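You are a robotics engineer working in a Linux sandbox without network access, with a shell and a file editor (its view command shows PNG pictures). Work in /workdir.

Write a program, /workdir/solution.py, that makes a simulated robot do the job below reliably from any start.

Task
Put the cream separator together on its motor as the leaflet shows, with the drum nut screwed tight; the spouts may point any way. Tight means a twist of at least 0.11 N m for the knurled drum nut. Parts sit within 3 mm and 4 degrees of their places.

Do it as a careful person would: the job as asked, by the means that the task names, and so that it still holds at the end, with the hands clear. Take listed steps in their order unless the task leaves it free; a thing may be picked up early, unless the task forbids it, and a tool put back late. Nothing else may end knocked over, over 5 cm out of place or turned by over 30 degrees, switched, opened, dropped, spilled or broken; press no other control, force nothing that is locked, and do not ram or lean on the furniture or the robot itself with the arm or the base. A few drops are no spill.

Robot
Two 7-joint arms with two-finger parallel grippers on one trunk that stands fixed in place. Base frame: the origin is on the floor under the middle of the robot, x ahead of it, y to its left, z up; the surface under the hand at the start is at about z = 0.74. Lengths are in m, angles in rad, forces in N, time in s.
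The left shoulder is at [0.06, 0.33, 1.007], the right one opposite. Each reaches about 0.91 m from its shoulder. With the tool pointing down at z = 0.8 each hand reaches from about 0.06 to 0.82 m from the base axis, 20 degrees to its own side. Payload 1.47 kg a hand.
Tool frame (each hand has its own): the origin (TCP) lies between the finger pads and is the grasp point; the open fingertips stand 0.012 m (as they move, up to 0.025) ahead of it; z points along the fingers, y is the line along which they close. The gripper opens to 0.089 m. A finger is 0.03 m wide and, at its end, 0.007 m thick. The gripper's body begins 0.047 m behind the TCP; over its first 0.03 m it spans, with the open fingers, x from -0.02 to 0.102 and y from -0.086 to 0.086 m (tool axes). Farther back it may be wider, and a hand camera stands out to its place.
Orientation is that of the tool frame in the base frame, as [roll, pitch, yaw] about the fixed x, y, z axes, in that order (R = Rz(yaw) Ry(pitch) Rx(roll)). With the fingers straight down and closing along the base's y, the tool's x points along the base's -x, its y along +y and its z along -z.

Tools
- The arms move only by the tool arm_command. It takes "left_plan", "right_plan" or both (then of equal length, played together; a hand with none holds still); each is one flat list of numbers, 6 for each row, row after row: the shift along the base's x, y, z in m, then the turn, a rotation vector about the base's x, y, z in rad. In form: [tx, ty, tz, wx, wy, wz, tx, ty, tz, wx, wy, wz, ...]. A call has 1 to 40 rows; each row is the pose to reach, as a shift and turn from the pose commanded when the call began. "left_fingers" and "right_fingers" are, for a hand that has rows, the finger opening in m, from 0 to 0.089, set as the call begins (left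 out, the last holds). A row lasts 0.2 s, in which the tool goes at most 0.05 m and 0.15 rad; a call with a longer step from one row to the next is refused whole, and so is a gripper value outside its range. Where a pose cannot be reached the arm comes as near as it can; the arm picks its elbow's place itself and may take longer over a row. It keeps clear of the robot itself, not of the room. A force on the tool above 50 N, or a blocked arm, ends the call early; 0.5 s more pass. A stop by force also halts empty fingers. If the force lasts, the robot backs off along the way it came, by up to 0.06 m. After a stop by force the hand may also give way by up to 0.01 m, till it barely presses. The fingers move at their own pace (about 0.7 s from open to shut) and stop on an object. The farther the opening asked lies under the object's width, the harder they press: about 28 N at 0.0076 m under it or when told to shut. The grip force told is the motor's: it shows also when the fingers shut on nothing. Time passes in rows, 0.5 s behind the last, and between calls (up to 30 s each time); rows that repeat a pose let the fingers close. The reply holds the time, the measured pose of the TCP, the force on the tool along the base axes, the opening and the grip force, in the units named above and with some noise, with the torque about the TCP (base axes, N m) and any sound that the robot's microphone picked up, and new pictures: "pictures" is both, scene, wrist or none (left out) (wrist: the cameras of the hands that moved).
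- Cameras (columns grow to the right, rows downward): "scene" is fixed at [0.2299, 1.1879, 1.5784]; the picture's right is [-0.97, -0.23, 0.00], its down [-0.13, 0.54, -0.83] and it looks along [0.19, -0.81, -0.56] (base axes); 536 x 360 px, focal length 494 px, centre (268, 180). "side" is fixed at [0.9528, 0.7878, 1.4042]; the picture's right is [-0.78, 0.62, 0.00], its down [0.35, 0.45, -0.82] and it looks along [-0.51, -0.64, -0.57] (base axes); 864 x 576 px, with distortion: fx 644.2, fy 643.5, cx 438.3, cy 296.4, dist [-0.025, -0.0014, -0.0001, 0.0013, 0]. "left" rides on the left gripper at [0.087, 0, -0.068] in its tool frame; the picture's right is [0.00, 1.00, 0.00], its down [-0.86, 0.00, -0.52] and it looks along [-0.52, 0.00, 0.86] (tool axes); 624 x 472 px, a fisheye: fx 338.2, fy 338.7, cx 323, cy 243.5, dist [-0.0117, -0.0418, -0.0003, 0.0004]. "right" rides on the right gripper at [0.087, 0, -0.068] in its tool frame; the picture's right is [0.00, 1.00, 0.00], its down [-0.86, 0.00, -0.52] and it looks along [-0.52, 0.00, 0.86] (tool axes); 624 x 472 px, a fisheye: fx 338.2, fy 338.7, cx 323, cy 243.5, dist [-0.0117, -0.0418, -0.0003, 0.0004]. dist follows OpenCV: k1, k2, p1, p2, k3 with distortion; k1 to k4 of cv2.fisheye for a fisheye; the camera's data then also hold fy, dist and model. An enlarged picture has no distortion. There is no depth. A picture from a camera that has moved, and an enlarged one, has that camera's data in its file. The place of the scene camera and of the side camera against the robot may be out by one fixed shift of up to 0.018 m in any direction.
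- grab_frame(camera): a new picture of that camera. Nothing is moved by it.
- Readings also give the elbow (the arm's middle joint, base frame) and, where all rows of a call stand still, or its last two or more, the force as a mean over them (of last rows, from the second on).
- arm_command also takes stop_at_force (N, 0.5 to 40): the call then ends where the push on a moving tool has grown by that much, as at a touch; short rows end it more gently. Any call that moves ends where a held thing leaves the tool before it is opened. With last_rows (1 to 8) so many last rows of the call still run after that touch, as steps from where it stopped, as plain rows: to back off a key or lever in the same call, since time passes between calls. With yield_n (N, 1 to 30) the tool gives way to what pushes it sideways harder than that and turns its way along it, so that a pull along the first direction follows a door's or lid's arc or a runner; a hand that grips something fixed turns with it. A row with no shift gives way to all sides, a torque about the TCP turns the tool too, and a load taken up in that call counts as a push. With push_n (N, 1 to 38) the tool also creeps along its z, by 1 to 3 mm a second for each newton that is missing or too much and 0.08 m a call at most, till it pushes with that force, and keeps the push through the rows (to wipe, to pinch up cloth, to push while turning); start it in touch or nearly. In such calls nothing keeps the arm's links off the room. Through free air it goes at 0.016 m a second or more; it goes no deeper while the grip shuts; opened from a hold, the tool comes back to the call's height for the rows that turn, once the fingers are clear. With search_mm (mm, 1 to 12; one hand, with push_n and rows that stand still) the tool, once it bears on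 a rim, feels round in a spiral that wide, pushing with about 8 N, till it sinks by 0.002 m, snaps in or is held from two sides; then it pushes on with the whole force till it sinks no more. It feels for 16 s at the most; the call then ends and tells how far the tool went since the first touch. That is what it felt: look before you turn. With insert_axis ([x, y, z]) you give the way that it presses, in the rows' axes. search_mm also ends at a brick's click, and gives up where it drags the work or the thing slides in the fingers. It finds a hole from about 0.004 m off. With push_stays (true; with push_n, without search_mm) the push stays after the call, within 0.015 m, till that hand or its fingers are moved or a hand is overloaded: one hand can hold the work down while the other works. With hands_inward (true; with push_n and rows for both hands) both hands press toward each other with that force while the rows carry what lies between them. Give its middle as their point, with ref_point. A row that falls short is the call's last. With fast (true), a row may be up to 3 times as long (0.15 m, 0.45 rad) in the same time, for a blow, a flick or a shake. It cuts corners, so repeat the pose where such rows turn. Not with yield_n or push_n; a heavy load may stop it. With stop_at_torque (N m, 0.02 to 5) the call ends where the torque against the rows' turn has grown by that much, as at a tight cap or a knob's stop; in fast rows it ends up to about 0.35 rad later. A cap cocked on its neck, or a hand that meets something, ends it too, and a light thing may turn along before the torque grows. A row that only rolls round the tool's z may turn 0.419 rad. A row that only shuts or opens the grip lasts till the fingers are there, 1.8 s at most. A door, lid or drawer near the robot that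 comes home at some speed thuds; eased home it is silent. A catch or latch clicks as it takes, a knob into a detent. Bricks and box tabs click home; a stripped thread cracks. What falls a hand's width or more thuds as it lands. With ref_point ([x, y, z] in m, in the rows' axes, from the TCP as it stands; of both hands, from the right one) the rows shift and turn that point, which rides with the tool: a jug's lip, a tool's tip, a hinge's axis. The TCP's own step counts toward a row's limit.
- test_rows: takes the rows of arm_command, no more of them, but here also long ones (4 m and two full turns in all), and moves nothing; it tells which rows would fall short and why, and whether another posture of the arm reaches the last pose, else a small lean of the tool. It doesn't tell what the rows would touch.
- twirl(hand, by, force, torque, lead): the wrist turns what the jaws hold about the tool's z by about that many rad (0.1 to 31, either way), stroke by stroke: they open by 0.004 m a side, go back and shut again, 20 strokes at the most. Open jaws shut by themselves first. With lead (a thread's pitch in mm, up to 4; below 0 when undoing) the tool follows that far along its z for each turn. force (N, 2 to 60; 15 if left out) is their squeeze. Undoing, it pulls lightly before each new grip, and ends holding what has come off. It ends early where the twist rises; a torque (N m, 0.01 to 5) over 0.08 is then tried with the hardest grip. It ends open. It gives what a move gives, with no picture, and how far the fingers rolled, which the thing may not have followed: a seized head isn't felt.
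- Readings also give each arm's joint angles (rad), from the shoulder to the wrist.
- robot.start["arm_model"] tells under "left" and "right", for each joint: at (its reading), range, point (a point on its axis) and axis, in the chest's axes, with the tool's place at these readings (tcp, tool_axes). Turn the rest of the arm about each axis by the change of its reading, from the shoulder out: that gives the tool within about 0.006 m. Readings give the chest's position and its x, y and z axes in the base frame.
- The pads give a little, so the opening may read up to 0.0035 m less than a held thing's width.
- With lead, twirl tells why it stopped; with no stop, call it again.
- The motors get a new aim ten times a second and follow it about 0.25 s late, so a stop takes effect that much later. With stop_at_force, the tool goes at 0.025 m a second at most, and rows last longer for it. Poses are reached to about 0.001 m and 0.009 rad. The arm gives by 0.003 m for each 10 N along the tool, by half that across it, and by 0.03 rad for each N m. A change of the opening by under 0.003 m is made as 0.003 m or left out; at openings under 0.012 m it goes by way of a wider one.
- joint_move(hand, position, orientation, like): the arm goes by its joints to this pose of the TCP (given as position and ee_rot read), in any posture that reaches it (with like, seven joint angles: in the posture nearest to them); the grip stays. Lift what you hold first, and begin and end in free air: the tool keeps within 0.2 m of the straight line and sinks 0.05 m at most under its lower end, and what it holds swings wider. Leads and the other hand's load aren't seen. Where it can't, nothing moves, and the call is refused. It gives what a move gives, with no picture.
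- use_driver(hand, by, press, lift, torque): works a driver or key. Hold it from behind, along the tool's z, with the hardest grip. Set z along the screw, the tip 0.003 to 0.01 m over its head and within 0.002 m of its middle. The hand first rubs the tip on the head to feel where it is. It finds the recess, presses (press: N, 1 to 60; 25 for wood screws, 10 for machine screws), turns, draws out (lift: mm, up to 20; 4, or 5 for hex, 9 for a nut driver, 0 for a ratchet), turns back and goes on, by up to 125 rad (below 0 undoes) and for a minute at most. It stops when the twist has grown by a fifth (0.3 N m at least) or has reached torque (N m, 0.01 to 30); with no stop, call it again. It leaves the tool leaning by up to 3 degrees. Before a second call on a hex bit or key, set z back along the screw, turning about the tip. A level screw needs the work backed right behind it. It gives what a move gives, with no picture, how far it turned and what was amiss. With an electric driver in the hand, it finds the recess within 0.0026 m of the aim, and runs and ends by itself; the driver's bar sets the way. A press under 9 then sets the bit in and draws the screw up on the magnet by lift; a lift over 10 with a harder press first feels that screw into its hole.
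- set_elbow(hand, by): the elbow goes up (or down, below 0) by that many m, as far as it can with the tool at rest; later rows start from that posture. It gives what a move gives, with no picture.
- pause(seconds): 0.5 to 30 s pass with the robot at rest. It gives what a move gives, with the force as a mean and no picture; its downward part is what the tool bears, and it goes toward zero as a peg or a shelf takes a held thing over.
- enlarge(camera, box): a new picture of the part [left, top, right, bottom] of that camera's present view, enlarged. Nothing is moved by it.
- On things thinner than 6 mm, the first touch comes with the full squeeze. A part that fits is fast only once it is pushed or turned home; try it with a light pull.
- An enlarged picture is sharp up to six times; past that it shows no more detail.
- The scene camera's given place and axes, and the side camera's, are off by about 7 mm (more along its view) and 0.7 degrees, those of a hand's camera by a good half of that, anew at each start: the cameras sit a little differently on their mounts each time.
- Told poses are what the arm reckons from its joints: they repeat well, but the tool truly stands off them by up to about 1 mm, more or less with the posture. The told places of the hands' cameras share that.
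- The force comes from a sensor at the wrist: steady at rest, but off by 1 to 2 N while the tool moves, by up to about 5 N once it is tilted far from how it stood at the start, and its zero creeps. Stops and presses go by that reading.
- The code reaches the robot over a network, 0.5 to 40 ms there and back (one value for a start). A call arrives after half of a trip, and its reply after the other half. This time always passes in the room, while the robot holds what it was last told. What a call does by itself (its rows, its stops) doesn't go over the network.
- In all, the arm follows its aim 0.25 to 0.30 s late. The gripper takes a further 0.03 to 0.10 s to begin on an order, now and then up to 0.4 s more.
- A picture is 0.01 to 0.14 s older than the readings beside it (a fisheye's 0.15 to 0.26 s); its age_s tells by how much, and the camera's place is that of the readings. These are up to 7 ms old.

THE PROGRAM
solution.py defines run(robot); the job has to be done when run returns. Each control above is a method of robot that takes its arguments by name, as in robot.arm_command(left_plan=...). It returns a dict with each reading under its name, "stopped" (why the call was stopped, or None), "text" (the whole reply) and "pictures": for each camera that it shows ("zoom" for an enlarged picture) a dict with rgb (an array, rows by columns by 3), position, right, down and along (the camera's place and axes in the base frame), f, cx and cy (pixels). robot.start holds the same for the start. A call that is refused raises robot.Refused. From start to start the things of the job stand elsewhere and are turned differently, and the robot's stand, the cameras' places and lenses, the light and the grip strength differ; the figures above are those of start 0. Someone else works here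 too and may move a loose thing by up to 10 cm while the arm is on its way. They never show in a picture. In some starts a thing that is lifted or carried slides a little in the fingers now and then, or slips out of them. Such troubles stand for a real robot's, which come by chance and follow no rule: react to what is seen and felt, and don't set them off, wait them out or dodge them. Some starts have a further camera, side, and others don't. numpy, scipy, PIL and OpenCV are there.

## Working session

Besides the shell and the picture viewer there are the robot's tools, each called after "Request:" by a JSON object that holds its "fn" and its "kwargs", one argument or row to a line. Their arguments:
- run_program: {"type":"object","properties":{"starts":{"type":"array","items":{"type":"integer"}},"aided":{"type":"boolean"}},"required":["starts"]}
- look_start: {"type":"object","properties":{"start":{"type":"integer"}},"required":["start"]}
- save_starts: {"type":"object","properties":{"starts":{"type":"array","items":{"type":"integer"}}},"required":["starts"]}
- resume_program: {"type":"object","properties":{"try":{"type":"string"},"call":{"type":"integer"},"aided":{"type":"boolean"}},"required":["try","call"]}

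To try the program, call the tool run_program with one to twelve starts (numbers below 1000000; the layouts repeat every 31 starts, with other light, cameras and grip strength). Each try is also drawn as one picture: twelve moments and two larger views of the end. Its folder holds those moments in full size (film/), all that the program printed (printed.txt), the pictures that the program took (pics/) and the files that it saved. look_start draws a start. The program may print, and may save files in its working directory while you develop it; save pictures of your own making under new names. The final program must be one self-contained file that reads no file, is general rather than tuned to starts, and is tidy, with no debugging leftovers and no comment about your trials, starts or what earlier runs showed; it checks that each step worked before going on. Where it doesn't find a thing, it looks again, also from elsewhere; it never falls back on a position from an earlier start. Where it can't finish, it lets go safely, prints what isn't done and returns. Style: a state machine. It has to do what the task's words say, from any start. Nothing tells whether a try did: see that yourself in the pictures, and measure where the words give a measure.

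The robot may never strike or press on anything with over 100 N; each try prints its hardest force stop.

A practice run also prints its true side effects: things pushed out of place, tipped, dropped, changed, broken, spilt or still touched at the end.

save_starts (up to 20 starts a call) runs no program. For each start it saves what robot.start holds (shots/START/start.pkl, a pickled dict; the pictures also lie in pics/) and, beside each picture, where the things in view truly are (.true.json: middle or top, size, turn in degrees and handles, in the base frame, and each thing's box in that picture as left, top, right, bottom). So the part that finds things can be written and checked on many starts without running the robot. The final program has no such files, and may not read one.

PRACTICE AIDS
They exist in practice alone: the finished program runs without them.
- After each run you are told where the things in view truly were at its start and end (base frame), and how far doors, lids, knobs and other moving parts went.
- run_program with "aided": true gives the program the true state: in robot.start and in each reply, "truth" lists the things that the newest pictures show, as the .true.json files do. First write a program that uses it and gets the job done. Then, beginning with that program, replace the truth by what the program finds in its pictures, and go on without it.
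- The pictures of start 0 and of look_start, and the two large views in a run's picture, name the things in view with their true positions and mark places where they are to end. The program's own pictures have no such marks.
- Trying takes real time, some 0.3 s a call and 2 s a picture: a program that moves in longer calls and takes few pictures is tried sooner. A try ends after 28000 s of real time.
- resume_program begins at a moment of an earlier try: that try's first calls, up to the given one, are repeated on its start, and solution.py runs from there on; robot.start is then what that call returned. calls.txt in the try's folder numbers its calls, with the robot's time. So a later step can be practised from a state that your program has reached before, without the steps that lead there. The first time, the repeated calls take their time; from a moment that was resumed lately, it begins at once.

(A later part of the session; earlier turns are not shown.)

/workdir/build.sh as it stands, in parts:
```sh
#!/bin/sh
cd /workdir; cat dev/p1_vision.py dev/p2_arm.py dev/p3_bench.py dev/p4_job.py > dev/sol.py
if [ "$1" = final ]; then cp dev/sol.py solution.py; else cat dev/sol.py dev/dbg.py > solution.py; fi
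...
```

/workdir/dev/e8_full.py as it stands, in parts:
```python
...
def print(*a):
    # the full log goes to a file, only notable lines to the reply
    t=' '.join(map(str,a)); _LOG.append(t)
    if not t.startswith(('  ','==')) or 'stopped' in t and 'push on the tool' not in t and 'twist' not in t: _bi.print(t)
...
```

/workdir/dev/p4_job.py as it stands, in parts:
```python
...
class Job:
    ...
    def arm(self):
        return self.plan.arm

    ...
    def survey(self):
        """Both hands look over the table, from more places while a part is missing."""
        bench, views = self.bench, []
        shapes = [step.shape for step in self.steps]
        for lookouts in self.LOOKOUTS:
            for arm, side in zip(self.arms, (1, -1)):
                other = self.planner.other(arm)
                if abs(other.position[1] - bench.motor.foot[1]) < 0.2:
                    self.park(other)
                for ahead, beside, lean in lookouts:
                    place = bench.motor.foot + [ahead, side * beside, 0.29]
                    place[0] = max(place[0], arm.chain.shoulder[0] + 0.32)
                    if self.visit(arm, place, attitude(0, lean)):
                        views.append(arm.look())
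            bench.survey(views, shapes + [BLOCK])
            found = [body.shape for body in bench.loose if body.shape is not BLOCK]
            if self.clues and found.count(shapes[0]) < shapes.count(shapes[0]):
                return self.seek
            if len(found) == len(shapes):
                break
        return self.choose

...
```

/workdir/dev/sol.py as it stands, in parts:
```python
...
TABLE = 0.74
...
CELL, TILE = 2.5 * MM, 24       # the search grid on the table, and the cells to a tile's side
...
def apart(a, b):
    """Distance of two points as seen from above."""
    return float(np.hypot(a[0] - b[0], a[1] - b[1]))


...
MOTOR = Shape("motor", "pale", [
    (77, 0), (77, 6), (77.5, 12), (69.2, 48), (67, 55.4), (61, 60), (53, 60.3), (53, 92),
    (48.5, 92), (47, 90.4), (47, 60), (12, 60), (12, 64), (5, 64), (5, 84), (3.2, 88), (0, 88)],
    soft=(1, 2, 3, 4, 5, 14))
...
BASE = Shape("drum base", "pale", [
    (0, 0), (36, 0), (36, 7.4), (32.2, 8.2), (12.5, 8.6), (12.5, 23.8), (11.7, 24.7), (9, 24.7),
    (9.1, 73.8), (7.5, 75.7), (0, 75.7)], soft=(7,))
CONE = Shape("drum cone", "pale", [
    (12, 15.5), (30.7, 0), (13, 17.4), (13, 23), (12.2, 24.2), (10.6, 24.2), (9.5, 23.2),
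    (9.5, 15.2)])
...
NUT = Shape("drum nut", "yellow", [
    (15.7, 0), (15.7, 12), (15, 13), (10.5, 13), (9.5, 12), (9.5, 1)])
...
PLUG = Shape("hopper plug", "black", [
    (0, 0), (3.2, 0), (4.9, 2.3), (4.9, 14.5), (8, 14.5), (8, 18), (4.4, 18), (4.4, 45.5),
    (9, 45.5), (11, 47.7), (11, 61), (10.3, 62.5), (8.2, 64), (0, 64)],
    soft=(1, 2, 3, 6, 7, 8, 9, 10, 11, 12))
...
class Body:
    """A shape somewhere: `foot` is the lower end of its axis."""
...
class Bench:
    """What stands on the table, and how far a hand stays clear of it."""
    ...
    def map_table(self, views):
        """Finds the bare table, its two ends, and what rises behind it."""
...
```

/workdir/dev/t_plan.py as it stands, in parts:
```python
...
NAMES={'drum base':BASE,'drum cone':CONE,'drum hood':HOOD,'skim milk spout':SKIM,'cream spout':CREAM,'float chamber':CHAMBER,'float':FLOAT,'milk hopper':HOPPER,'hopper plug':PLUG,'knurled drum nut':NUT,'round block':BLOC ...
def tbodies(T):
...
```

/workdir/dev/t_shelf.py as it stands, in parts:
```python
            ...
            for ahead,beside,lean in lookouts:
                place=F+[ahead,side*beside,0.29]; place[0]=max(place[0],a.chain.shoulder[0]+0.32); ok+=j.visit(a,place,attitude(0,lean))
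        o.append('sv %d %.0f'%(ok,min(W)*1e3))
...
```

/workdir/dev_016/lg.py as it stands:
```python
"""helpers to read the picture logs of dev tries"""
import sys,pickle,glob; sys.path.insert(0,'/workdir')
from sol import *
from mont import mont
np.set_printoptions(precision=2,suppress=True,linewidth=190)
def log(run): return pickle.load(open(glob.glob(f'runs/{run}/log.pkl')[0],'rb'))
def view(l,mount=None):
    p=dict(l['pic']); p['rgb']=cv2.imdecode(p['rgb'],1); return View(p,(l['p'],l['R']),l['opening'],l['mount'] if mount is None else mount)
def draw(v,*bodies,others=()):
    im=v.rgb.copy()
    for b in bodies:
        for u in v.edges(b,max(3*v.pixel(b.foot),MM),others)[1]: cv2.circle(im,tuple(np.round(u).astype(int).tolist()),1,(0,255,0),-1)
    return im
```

```bash
cd /workdir && python3 - <<'E'
def sub(f,a,b):
    s=open(f).read(); assert s.count(a)==1,(f,a,s.count(a)); open(f,'w').write(s.replace(a,b))
sub('dev/p4_job.py','place[0] = max(place[0], arm.chain.shoulder[0] + 0.32)','place[0] = max(place[0], arm.chain.shoulder[0] + 0.28 + 0.2 * lean)')
sub('dev/t_shelf.py','a.chain.shoulder[0]+0.32','a.chain.shoulder[0]+0.28+0.2*lean')
E
./build.sh; export OMP_NUM_THREADS=1; python3 dev/t_shelf.py 24 18 | cut -c1-150
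cat > dev/t_blob.py <<'E'
import sys; sys.path.insert(0,'/workdir/dev')
from lg import *
from t_plan import tbodies,NAMES
MOT={1:(.585,-.025),2:(.585,-.025),5:(.585,-.025),6:(.585,.025),7:(.585,.125),10:(.585,.025),13:(.535,.075)}
ims=[]
for n,call,miss in ((1,73,PLUG),(2,218,NUT),(5,98,CONE),(6,131,PLUG),(7,486,PLUG),(10,None,BASE)):
    L=[l for l in log(f'017_start{n}') if 'p' in l and l['state'][0]=='survey']
    if call is None: call=[l['n'] for l in L if l['state'][1]=='drum base' and l['n']>100][0]-1
    ls=[l for l in L if l['n']>call][:4]; views=[view(l) for l in ls]
    f=np.r_[MOT[n],TABLE]; B=Bench(Body(MOTOR,f)); T={}
    for l in ls:
        for t in l['truth']: T[t['name'],tuple(np.round(t['centre'],2))]=t
    fallen=[t for t in T.values() if t['tilt']>20 and t['name'] in NAMES]
    for b in tbodies([t for t in T.values() if t['tilt']<20]): (B.stack if apart(b.foot,f)<0.02 else B.loose).append(b)
    B.map_table(views)
    im=np.dstack([B.table*200]*3).astype(np.uint8)
    for t in fallen: cv2.circle(im,tuple(((np.array(t['centre'][:2])-B.corner)/CELL).astype(int).tolist()[::-1]),20,(255,0,0),1)
    if hasattr(B,'strays'):
        for p in B.strays: cv2.circle(im,tuple(((p[:2]-B.corner)/CELL).astype(int).tolist()[::-1]),10,(0,160,0),1)
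        print(n,[(t['name'],t['centre']) for t in fallen],np.array(B.strays)[:,:2].round(3).tolist() if len(B.strays) else '')
    ims.append(im)
cv2.imwrite('pics/blob.png',np.vstack([np.hstack(ims[:3]),np.hstack(ims[3:])])[...,::-1])
E
python3 dev/t_blob.py
```

```text
24 [0.435 0.075] 98>100(min 98) elbow-wall 123>132 park 64 cal 10 61 sv 4 65 sv 4 63 sv 4 61 play 61 []
18 [0.485 0.125] 63>70(min 63) elbow-wall 169>177 park 50 cal 10 49 sv 4 55 sv 4 51 sv 4 50 play 49 []
```

View /workdir/pics/blob.png

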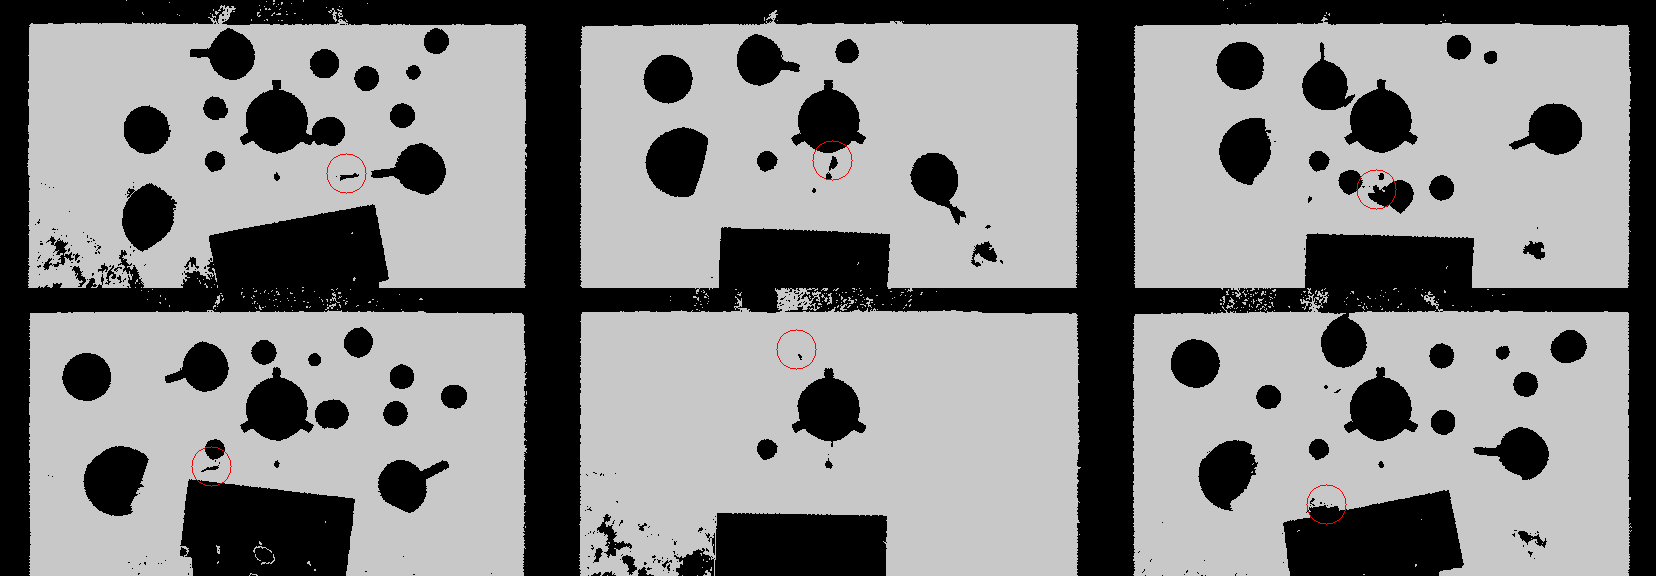

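```bash
cd /workdir && ls && ls dev && wc -l dev/p*.py && cat build.sh
```

```text
build.sh
dev
dev_014
dev_016
mont.py
pics
runs
shots
solution.py
start0
tl.py
ba.pkl
ba.py
ba2.py
brief.sh
dbg.py
e1.py
e2.py
e3.py
e4.py
e5.py
e6.py
e7.py
e8.py
e8_full.py
fitprof.py
geo.py
handpics.py
lg.py
lib.py
measure.py
ortho.py
p1_vision.py
p2_arm.py
p3_bench.py
p4_job.py
sol.py
t_blob.py
t_cal.py
t_col.py
t_dbg.py
t_lay.py
t_mc.py
t_pipe.py
t_plan.py
t_reach.py
t_shelf.py
t_sweep.py
t_turn.py
t_turn2.py
t_turn3.py
  635 dev/p1_vision.py
  241 dev/p2_arm.py
  544 dev/p3_bench.py
  545 dev/p4_job.py
 1965 total
#!/bin/sh
cd /workdir; cat dev/p1_vision.py dev/p2_arm.py dev/p3_bench.py dev/p4_job.py > dev/sol.py
if [ "$1" = final ]; then cp dev/sol.py solution.py; else cat dev/sol.py dev/dbg.py > solution.py; fi
python3 -c "import solution"
```

```bash
cd /workdir && cat dev/p4_job.py
```

```text
# ------------------------------------------------------------------ the job

class Job:
    """The state machine.  Each state is a method that returns the next one.

    find_motor > calibrate > survey, then for each part
        choose > approach > grip > carry > seat > (tighten | press) > check,
    and at last finish.  A part that is in the way, or that has fallen over,
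    goes from grip to set_down instead.  A part that check finds out of place
    goes through regrip, centre or nudge.  Trouble anywhere leads to recover,
    and from there to set_down, revisit, survey and seek, or in the end to give_up."""
    TRIES = 10
    # Places over the table (ahead of the motor, beside it, the hand's lean), round by round.
    LOOKOUTS = [((-0.13, 0.27, 0.2), (-0.03, 0.27, 0.65)),
                ((-0.10, 0.36, 0.35), (0.0, 0.14, 0.5)),
                ((-0.16, 0.12, -0.1), (0.06, 0.30, 0.1))]
    # Poses about the motor (ahead, beside, height, side of the camera, lean).
    SIGHTS = [(0, 0, 0.14, 1.8, 0), (0, 0.04, 0.15, 0, 0), (0, 0, 0.14, -1.8, 0),
              (-0.02, -0.05, 0.26, -0.9, 0.25), (-0.02, 0, 0.25, 0.9, 0.25)]
    # Where a part is aimed at each try to seat it, beside the place that was seen.
    AIMS = np.array([(0, 0, 0), (0, 0, 0), (1.5, 0, 0), (-0.8, 1.3, 0), (-0.8, -1.3, 0)]) * MM

    def __init__(self, robot):
        self.link = Link(robot)
        self.arms = [Arm(self.link, side) for side in ("left", "right")]
        self.steps = list(STEPS)
        self.bench = self.planner = self.plan = None
        self.part = None            # the part in work, where it was last seen or let go
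        self.held = None            # how it sits in the hand
        self.delivered = False      # whether it has been brought over the motor
        self.clues = []             # places near which it may have fallen
        self.tight = False          # whether the nut has taken its torque
        self.offset = np.zeros(3)   # of the stack's top from the motor's axis
        self.troubles, self.shifts, self.failed = 0, 0, []

    @property
    def step(self):
        return self.plan.step

    @property
    def arm(self):
        return self.plan.arm

    def run(self):
        state = self.find_motor
        while state:
            try:
                state = state()
            except Trouble as trouble:
                print(f"{state.__name__}: {trouble}")
                self.troubles += 1
                if state in (self.give_up, self.finish):
                    break
                state = self.recover if self.troubles <= self.TRIES + 2 else self.give_up
        if self.steps:
            print("Not done:", ", ".join(step.shape.name for step in self.steps))

    # ---- moves and looks that the states share

    def again(self, state, why):
        """Counts a step that has to be done once more."""
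        if self.troubles >= self.TRIES:
            raise Trouble(why)
        self.troubles += 1
        print(why)
        return state

    def travel(self, arm, position, axes):
        """Goes to a pose by a clear way, and watches that a held part comes along."""
        load = self.load(arm)
        stops = self.planner.route(arm, position, axes, load)
        if not stops:
            raise Trouble(f"the {arm.side} arm finds no clear way")
        for stop in stops:
            arm.jump(*stop)
            if load is not None:
                self.expect_held()

    def visit(self, arm, position, axes):
        """Goes to a pose for looking, or as near as the arm reaches.  False where there is no way."""
        stop = self.planner.within_reach(arm, position, axes)
        stops = stop and self.planner.route(arm, *stop[:2])
        for stop in stops or ():
            arm.jump(*stop)
        return bool(stops)

    def load(self, arm):
        """The held part as discs in the tool frame, or as a ball while it is not upright."""
        if self.held is None or arm is not self.arm:
            return None
        body = self.held_body()
        bulk = [*body.foot, 0, body.shape.radius]
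        if body.tilt > 0.25:
            bulk = [*body.middle, np.hypot(body.shape.radius, body.shape.height / 2), 0]
        balls = np.array([bulk, *([*p, 0.011, 0] for p in pipe_points(body))])
        balls[:, :3] = (balls[:, :3] - arm.position) @ arm.axes
        return balls

    def park(self, arm):
        if np.linalg.norm(arm.position - arm.parking[0]) > 0.01:
            self.travel(arm, *arm.parking)

    def hold(self, body):
        """Notes how the body sits in the hand."""
        arm = self.arm
        pipe = None if body.pipe is None else heading(body.pipe) @ arm.axes
        self.held = (body.foot - arm.position) @ arm.axes, body.axis @ arm.axes, pipe

    def held_body(self):
        foot, axis, pipe = self.held
        axes = self.arm.axes
        if pipe is not None:
            pipe = np.arctan2(*(axes @ pipe)[1::-1])
        return Body(self.step.shape, self.arm.position + axes @ foot, axes @ axis, pipe=pipe)

    def holding(self):
        return self.held is not None and abs(self.arm.opening - self.step.width) < 3.5 * MM

    def expect_held(self):
        if not self.holding():
            raise Trouble(f"the {self.step.shape.name} has left the fingers")
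        self.part = self.held_body()

    def measure_held(self):
        """Looks how the part sits in the fingers now.  False where the picture does not tell."""
        self.expect_held()
        arm, body = self.arm, self.held_body()
        view = arm.zoom(body.rings(), 6 * MM)
        x, y, z = arm.axes.T
        zero, pivot = np.zeros(3), arm.position + z * (fingertip(arm.opening) - 4 * MM)
        fits = [fit(view, body, np.array([[*x * slide, *zero], [*z * slide, *zero], [*zero, *y * swing],
                                          [*y * MM, *zero], [*zero, *x * 0.03]]), pivot)
                for slide, swing in ((2 * MM, 0.03), (9 * MM, 0.25))]
        body = likelier(*fits)
        if body.score > SURE:
            self.hold(body)
        return body.score > SURE

    def upright_pose(self, foot, phi=None):
        """The tool's pose at which the held part stands upright with its foot there."""
        axes = righting(self.held_body().axis) @ self.arm.axes
        if phi is not None:
            axes = turn((phi - camera_side(axes)) * UP) @ axes
        return foot - axes @ self.held[0], axes

    def close_on(self, body, position, axes):
        """Lowers the open fingers round the body, and shuts them if it is still there."""
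        arm, name = self.arm, body.shape.name
        if arm.slide(position, axes, step=0.005, stop_at_force=4) and arm.position[2] > position[2] + 1.5 * MM:
            raise Trouble(f"the fingers met something on the way down to the {name}")
        seen = locate(arm.zoom(body.rings(), 6 * MM), body, 3 * MM, self.bench.others(body), lean=0.01)
        if seen.score < SURE:
            raise Trouble(f"the {name} is no longer between the fingers")
        arm.fingers(0)
        self.hold(body)
        if not self.holding():
            raise Trouble(f"the fingers missed the {name}")

    def let_go(self, lift):
        arm, step = self.arm, self.step
        self.part, self.held = self.held_body(), None
        arm.fingers(step.width + (7.3 * MM if step.aside else 13 * MM))
        arm.slide(arm.position + lift * UP)

    def on_axis(self, height):
        """The point of the stack's axis at this height, as the working arm reckons it."""
        return self.arm.motor + self.offset + height * UP

    def come_over(self):
        """Takes a hand straight over the part on the stack, and the other out of the way."""
        bench, step, part = self.bench, self.step, self.part
        self.plan = plan = self.planner.upright(step, part)
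        position, axes = step.grip(Body(step.shape, self.on_axis(0)), plan.place, 0, plan.side)
        position[2] = max(bench.top, part.at(step.shape.height)[2]) + 0.05
        bench.loose.append(part)
        try:
            self.park(self.planner.other(plan.arm))
            self.travel(plan.arm, position, axes)
        finally:
            bench.loose.remove(part)

    def take_from_stack(self):
        arm, plan = self.arm, self.plan
        position, axes = self.step.grip(self.part, plan.place, plan.lean, plan.side)
        arm.fingers(self.step.gap)
        arm.slide(np.r_[position[:2], arm.position[2]], axes)
        self.close_on(self.part, position, axes)

    def inspect(self, height):
        """The part as it is seen on the stack, at that height or else somewhat higher and askew."""
        step = self.step
        hiders = [body for body in self.bench.stack if body.at(body.shape.height)[2] > TABLE + step.seat + 8 * MM]
        body = Body(step.shape, self.on_axis(height), pipe=self.part.pipe)
        view = self.arm.zoom(body.rings(), 6 * MM)
        fits = [locate(view, body.moved(higher * UP), reach, hiders, rise=higher + 2 * MM, lean=lean)
                for reach, higher, lean in ((2.5 * MM, 0, 0.03), (5 * MM, 5 * MM, 0.15))]
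        for seen in fits:
            if seen.score < 0.6 or seen.foot[2] < TABLE + step.home - 3 * MM:
                seen.score = 0
        return likelier(*fits)

    # ---- states: getting to know the table

    def find_motor(self):
        """Looks for the motor, and brings the hands down to where the forearms pass under the shelf."""
        motor = find([arm.look() for arm in self.arms], MOTOR)
        for arm in self.arms:
            arm.slide(np.r_[arm.position[:2], arm.parking[0][2]])
        for (arm, side), ahead in itertools.product(zip(self.arms, (1, -1)), (0.30, 0.42)):
            if motor is None:
                position, axes = arm.parking[0] + [ahead - 0.3, -0.08 * side, 0.07], attitude(0, 0.5)
                arm.jump(position, axes, arm.chain.solve(position, axes))
                motor = find([arm.look()], MOTOR)
        if motor is None:
            print("The motor was not found.")
            return None
        self.bench = Bench(motor)
        self.planner = Planner(self.arms, self.bench)
        return self.calibrate

    def calibrate(self):
        """Each hand looks at the motor from several sides."""
        bench = self.bench
        for arm in self.arms:
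            self.park(arm)
        for arm in [arm for arm in self.arms if arm.motor is None]:
            views, bearing = [], arm.chain.bearing(bench.motor.foot)
            for *place, phi, lean in self.SIGHTS:
                if self.visit(arm, bench.motor.foot + turn(bearing * UP) @ place, attitude(bearing + phi, lean)):
                    views.append(arm.zoom(bench.motor.rings()[24 * 6:], 14 * MM))
            self.park(arm)
            result = calibrate(views, bench.motor)
            if result is None:
                raise Trouble(f"the {arm.side} camera does not make out the motor")
            arm.mount, arm.motor = result
        bench.place_motor(sum(arm.motor for arm in self.arms) / 2)
        return self.survey

    def survey(self):
        """Both hands look over the table, from more places while a part is missing."""
        bench, views = self.bench, []
        shapes = [step.shape for step in self.steps]
        for lookouts in self.LOOKOUTS:
            for arm, side in zip(self.arms, (1, -1)):
                other = self.planner.other(arm)
                if abs(other.position[1] - bench.motor.foot[1]) < 0.2:
                    self.park(other)
                for ahead, beside, lean in lookouts:
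                    place = bench.motor.foot + [ahead, side * beside, 0.29]
                    place[0] = max(place[0], arm.chain.shoulder[0] + 0.28 + 0.2 * lean)
                    if self.visit(arm, place, attitude(0, lean)):
                        views.append(arm.look())
            bench.survey(views, shapes + [BLOCK])
            found = [body.shape for body in bench.loose if body.shape is not BLOCK]
            if self.clues and found.count(shapes[0]) < shapes.count(shapes[0]):
                return self.seek
            if len(found) == len(shapes):
                break
        return self.choose

    def seek(self):
        """Looks from close by, and from three sides, for a part that may have fallen in any way."""
        bench, place, views = self.bench, self.clues[-1], []
        self.clues = [clue for clue in self.clues if apart(clue, place) > 0.05]
        arm = min(self.arms, key=lambda arm: apart(arm.chain.shoulder, place))
        self.park(self.planner.other(arm))
        arm.fingers(0.089)
        height = max(TABLE + 0.17, (bench.top + 0.09) * (apart(place, bench.motor.foot) < 0.2))
        for phi in arm.chain.bearing(place) + np.array([1.9, 0, -1.9]):
            if self.visit(arm, np.r_[place[:2], height] + 0.02 * heading(phi), attitude(phi)):
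                views.append(arm.look())
        body = bench.seek(views, self.steps[0].shape, place) if views else None
        if body is None:
            return self.seek if self.clues else self.survey
        bench.loose.append(body)
        return self.choose

    # ---- states: one part after the other

    def choose(self):
        """Plans the leaflet's next step or, where that cannot be done yet, what prepares it."""
        bench, planner, step = self.bench, self.planner, self.steps[0]
        bodies = sorted((body for body in bench.loose if body.shape is step.shape),
                        key=lambda body: (not body.fallen, apart(body.foot, bench.motor.foot)))
        if not bodies:
            self.clues = [body.foot for body in bench.doubted] + ([self.part.foot] if self.part else [])
            bench.doubted = []
            raise Trouble(f"the {step.shape.name} was not found")
        body, failed = bodies[0], self.failed
        cramped = planner.cramped(self.steps) if step.shape is SKIM and self.troubles < 3 else []
        plan = next(filter(None, (planner.shifting(other, failed) for other in cramped)), None) \
            or planner.plan(step, body, failed) or planner.shifting(body, failed) or planner.making_room(body, failed)
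        if plan is None:
            raise Trouble(f"there is no way to take the {step.shape.name}")
        self.plan = plan
        if plan.shift:
            return self.again(self.approach, f"the {plan.body.shape.name} has to be stood elsewhere first")
        return self.approach

    def approach(self):
        """Takes the hand over the part and makes sure of its place."""
        bench, plan, step, arm, body = self.bench, self.plan, self.step, self.arm, self.plan.body
        self.failed.append(plan)
        self.park(self.planner.other(arm))
        position, axes = step.grip(body, plan.pick, plan.lean, plan.side)
        arm.fingers(step.gap)
        self.travel(arm, position + step.hover(body), axes)
        if not bench.as_known(arm.look(), body):
            raise Trouble("something is no longer where it was seen")
        bench.doubted.append(body)
        self.clues.append(body.foot)
        found = relocate(arm.zoom(body.rings(), 10 * MM), body, 9 * MM, bench.others(body))
        if found.score < 0.6:
            raise Trouble(f"the {step.shape.name} is not under the hand")
        if found.tilt < 0.025:
            found = Body(found.shape, found.at(step.tips) - step.tips * UP, pipe=found.pipe)
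        bench.loose.remove(body)
        self.part = found
        return self.grip

    def grip(self):
        arm, step, plan, body = self.arm, self.step, self.plan, self.part
        position, axes = step.grip(body, plan.pick, plan.lean, plan.side)
        away = step.hover(body)
        arm.slide(position + away - 0.015 * unit(away), axes)
        self.close_on(body, position, axes)
        self.bench.doubted.pop()
        stopped = arm.slide(position + np.linalg.norm(away) * UP, step=0.02)
        if stopped:
            raise Trouble(stopped)
        self.expect_held()
        return self.set_down if plan.shift else self.carry

    def carry(self):
        above = self.on_axis(self.bench.top + 0.02 + self.step.aside / 6 - TABLE)
        self.travel(self.arm, *self.upright_pose(above, self.plan.place))
        return self.seat

    def seat(self):
        """Lowers the part onto the stack by touch, and lets go once it is guided."""
        arm, step, name = self.arm, self.step, self.step.shape.name
        self.delivered, self.tight = True, False
        clear = self.bench.top + 0.010 - TABLE
        lowest = step.meets if step.shape is FLOAT else step.seat - 2 * MM
        for aim in self.AIMS:
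            if not self.measure_held():
                raise Trouble(f"the {name} is not made out in the fingers")
            arm.slide(*self.upright_pose(self.on_axis(clear) + aim))
            position, axes = self.upright_pose(self.on_axis(step.meets + 4 * MM) + aim)
            if not arm.slide(position, axes, step=0.004, stop_at_force=4):
                arm.slide(position - (step.meets + 4 * MM - lowest) * UP, axes, step=MM, stop_at_force=4)
            height = self.held_body().foot[2] - TABLE
            if height < step.guided or not self.holding():
                self.let_go(min(clear - step.guided, 0.03) + 0.015)
                return {NUT: self.tighten, PLUG: self.press}.get(step.shape, self.check)
            arm.slide(arm.position + (clear - height) * UP, step=0.01)
        raise Trouble(f"the {name} does not go onto its seat")

    def tighten(self):
        """One hand brakes the drum while the other screws the nut down."""
        self.plan = self.planner.upright(self.step, self.part)
        arm, brake = self.arm, self.planner.other(self.arm)
        self.park(arm)
        brakes = self.planner.brakes(brake)
        if not brakes:
            raise Trouble("there is no room to hold the drum")
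        touch, axes, out = brakes[0]
        brake.fingers(0)
        self.travel(brake, touch + 0.06 * out, axes)
        try:
            brake.slide(touch + 0.012 * out)
            idle = brake.force()
            brake.slide(touch - 0.008 * out, step=MM, stop_at_force=3)
            for _ in range(8):
                if (brake.force() - idle) @ out < BRAKE_FORCE:
                    brake.rows([*-1.5 * MM * out, 0, 0, 0])
            self.screw_down()
        finally:
            brake.slide(touch + 0.06 * out)
        return self.check

    def screw_down(self):
        arm, step = self.arm, self.step
        position, axes = step.grip(Body(NUT, self.on_axis(self.part.foot[2] - TABLE)), self.plan.place, 0)
        arm.fingers(step.gap)
        self.travel(arm, position + 0.05 * UP, axes)
        arm.slide(position, axes, step=0.005, stop_at_force=4)
        for _ in range(6):
            stopped = arm.twirl(12, NUT_TORQUE, NUT_PITCH_MM) or ""
            self.tight = "torque" in stopped
            if self.tight or "nothing" in stopped:
                break
            arm.slide(np.r_[position[:2], arm.position[2]], righting(-arm.axes[:, 2]) @ arm.axes)
        arm.slide(position + 0.045 * UP)

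    def press(self):
        """Pushes the plug home with shut fingers, in short steps that draw its head over its foot."""
        self.come_over()
        arm, step = self.arm, self.step
        plug = self.inspect(self.part.foot[2] - TABLE)
        if plug.score < SURE:
            raise Trouble("the plug does not stand in the hopper")
        head = plug.at(PLUG.height) + fingertip(0) * UP
        home = np.r_[plug.at(6 * MM)[:2], TABLE + step.seat + PLUG.height + fingertip(0)]
        arm.fingers(0)
        arm.slide(head + 8 * MM * UP)
        idle = arm.force()
        arm.slide(head - 4 * MM * UP, step=0.0015, stop_at_force=3)
        heights = [np.inf, np.inf]
        for _ in range(22):
            heights.append(arm.position[2])
            short = PLUG_FORCE - (arm.reading("force") - idle)[2]
            if short < 2 or heights[-3] < min(heights[-1] + 0.3 * MM, home[2] + 1.2 * MM):
                break
            arm.rows([*(home - arm.position)[:2], -min(short * 0.25, 2.5) * MM, 0, 0, 0])
        for _ in range(12):
            if (arm.reading("force") - idle)[2] > 4:
                arm.rows([*(home - arm.position)[:2], 3 * MM, 0, 0, 0])
        arm.slide(home + 0.03 * UP)
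        arm.fingers(step.gap)
        return self.check

    def check(self):
        """Looks whether the part sits where it belongs, and goes on to the next."""
        step, name = self.step, self.step.shape.name
        body = self.inspect(step.home)
        if body.score < SURE:
            raise Trouble(f"the {name} is not seen on the motor")
        self.part = body
        error = body.foot - self.arm.motor - step.home * UP
        if abs(error[2]) > 2 * MM or body.tilt > 0.05:
            return self.again({NUT: self.tighten, PLUG: self.press}.get(step.shape, self.regrip),
                              f"the {name} is not down on its seat")
        if step.shape is NUT and not self.tight:
            return self.again(self.tighten, "the nut is not tight yet")
        if np.hypot(*error[:2]) > min(step.play + 0.3 * MM * self.shifts, 2.6 * MM):
            self.shifts += 1
            state = self.nudge if step.shape is FLOAT else self.centre
            return state if self.shifts < 6 else self.again(state, f"the {name} stays off the axis")
        self.bench.stack.append(Body(step.shape, self.bench.motor.foot + step.home * UP, pipe=body.pipe))
        if step.shape in (SKIM, CREAM, CHAMBER, HOPPER):
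            self.offset = 0.5 * np.r_[error[:2], 0]
        self.steps.pop(0)
        self.troubles, self.shifts, self.failed, self.clues, self.bench.doubted = 0, 0, [], [], []
        self.part, self.delivered = None, False
        return self.choose if self.steps else self.finish

    def finish(self):
        for arm in self.arms:
            self.park(arm)
        return None

    # ---- states: putting things right

    def regrip(self):
        """Takes a part that sits askew in the fingers again, to seat it anew."""
        self.take_from_stack()
        self.arm.slide(self.arm.position + 0.01 * UP, step=0.005)
        return self.seat

    def centre(self):
        """Shifts a part that is down on its seat to the middle of its play."""
        arm = self.arm
        self.take_from_stack()
        arm.slide(arm.position + np.r_[(arm.motor - self.part.foot)[:2], 0], step=MM)
        self.let_go(0.045)
        return self.check

    def nudge(self):
        """Drags the float, which no open finger reaches in its cup, under the shut fingertips."""
        error = np.r_[(self.part.foot - self.arm.motor)[:2], 0]
        self.come_over()
        arm = self.arm
        top = arm.motor + error + (self.step.seat + FLOAT.height + fingertip(0)) * UP
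        arm.fingers(0)
        arm.slide(top + 0.015 * UP)
        arm.slide(top - 2 * MM * UP, step=MM, stop_at_force=2)
        arm.rows([0, 0, -0.7 * MM, 0, 0, 0])
        arm.slide(arm.position - error, step=MM)
        arm.slide(arm.position + 0.04 * UP)
        arm.fingers(self.step.gap)
        return self.check

    def set_down(self):
        """Stands the held part on a free spot of the table, or tips it onto its foot there."""
        arm, step = self.arm, self.step
        self.delivered = False
        for _ in range(2):
            self.measure_held()
            position, axes = self.planner.resting(arm, step, self.held_body(), self.load(arm))
            self.travel(arm, position + 0.05 * UP, axes)
        if not arm.slide(position + 0.012 * UP, axes, step=0.005, stop_at_force=4):
            arm.slide(position - MM * UP, axes, step=MM, stop_at_force=2)
        self.let_go(0.09)
        if self.troubles > self.TRIES:
            return self.finish
        if self.part.tilt > 0.06:
            self.clues.append(self.part.foot)
            return self.survey
        self.bench.loose.append(Body(step.shape, [*self.part.foot[:2], TABLE], pipe=self.part.pipe))
        return self.choose

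    def recover(self):
        """Frees the hand, and chooses where the job is taken up again."""
        if self.holding():
            return self.set_down
        if self.held is not None:
            last, self.part, self.held = self.part.foot, self.held_body(), None
            self.delivered = not self.plan.shift and apart(self.part.foot, self.arm.motor) < 0.06
            self.clues += list(np.linspace(self.part.foot, last, round(apart(self.part.foot, last) / 0.14) + 1))
        if self.plan:
            arm = self.arm
            arm.fingers(self.step.gap)
            free = self.bench.top + 0.05 if self.delivered else TABLE + 0.125
            if arm.position[2] < free - 0.005:
                arm.slide(np.r_[arm.position[:2], free])
        if self.troubles > self.TRIES:
            return self.finish
        if self.bench is None:
            return self.find_motor
        if any(arm.motor is None for arm in self.arms):
            return self.calibrate
        return self.revisit if self.delivered else self.survey

    def revisit(self):
        """Looks whether a part that was lost from the hand or from sight is on the stack."""
        self.delivered = False
        self.part = Body(self.step.shape, self.on_axis(self.step.meets), pipe=self.part.pipe)
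        self.come_over()
        self.delivered = self.inspect(self.step.home).score > SURE
        self.clues.append(self.part.foot)
        return self.check if self.delivered else self.survey

    def give_up(self):
        """Lowers what is still held until it rests on something, and lets go."""
        if self.holding():
            self.arm.slide(self.arm.position + (TABLE - self.held_body().foot[2]) * UP, step=0.005, stop_at_force=3)
            self.let_go(0.08)
        return self.finish


def run(robot):
    Job(robot).run()
```

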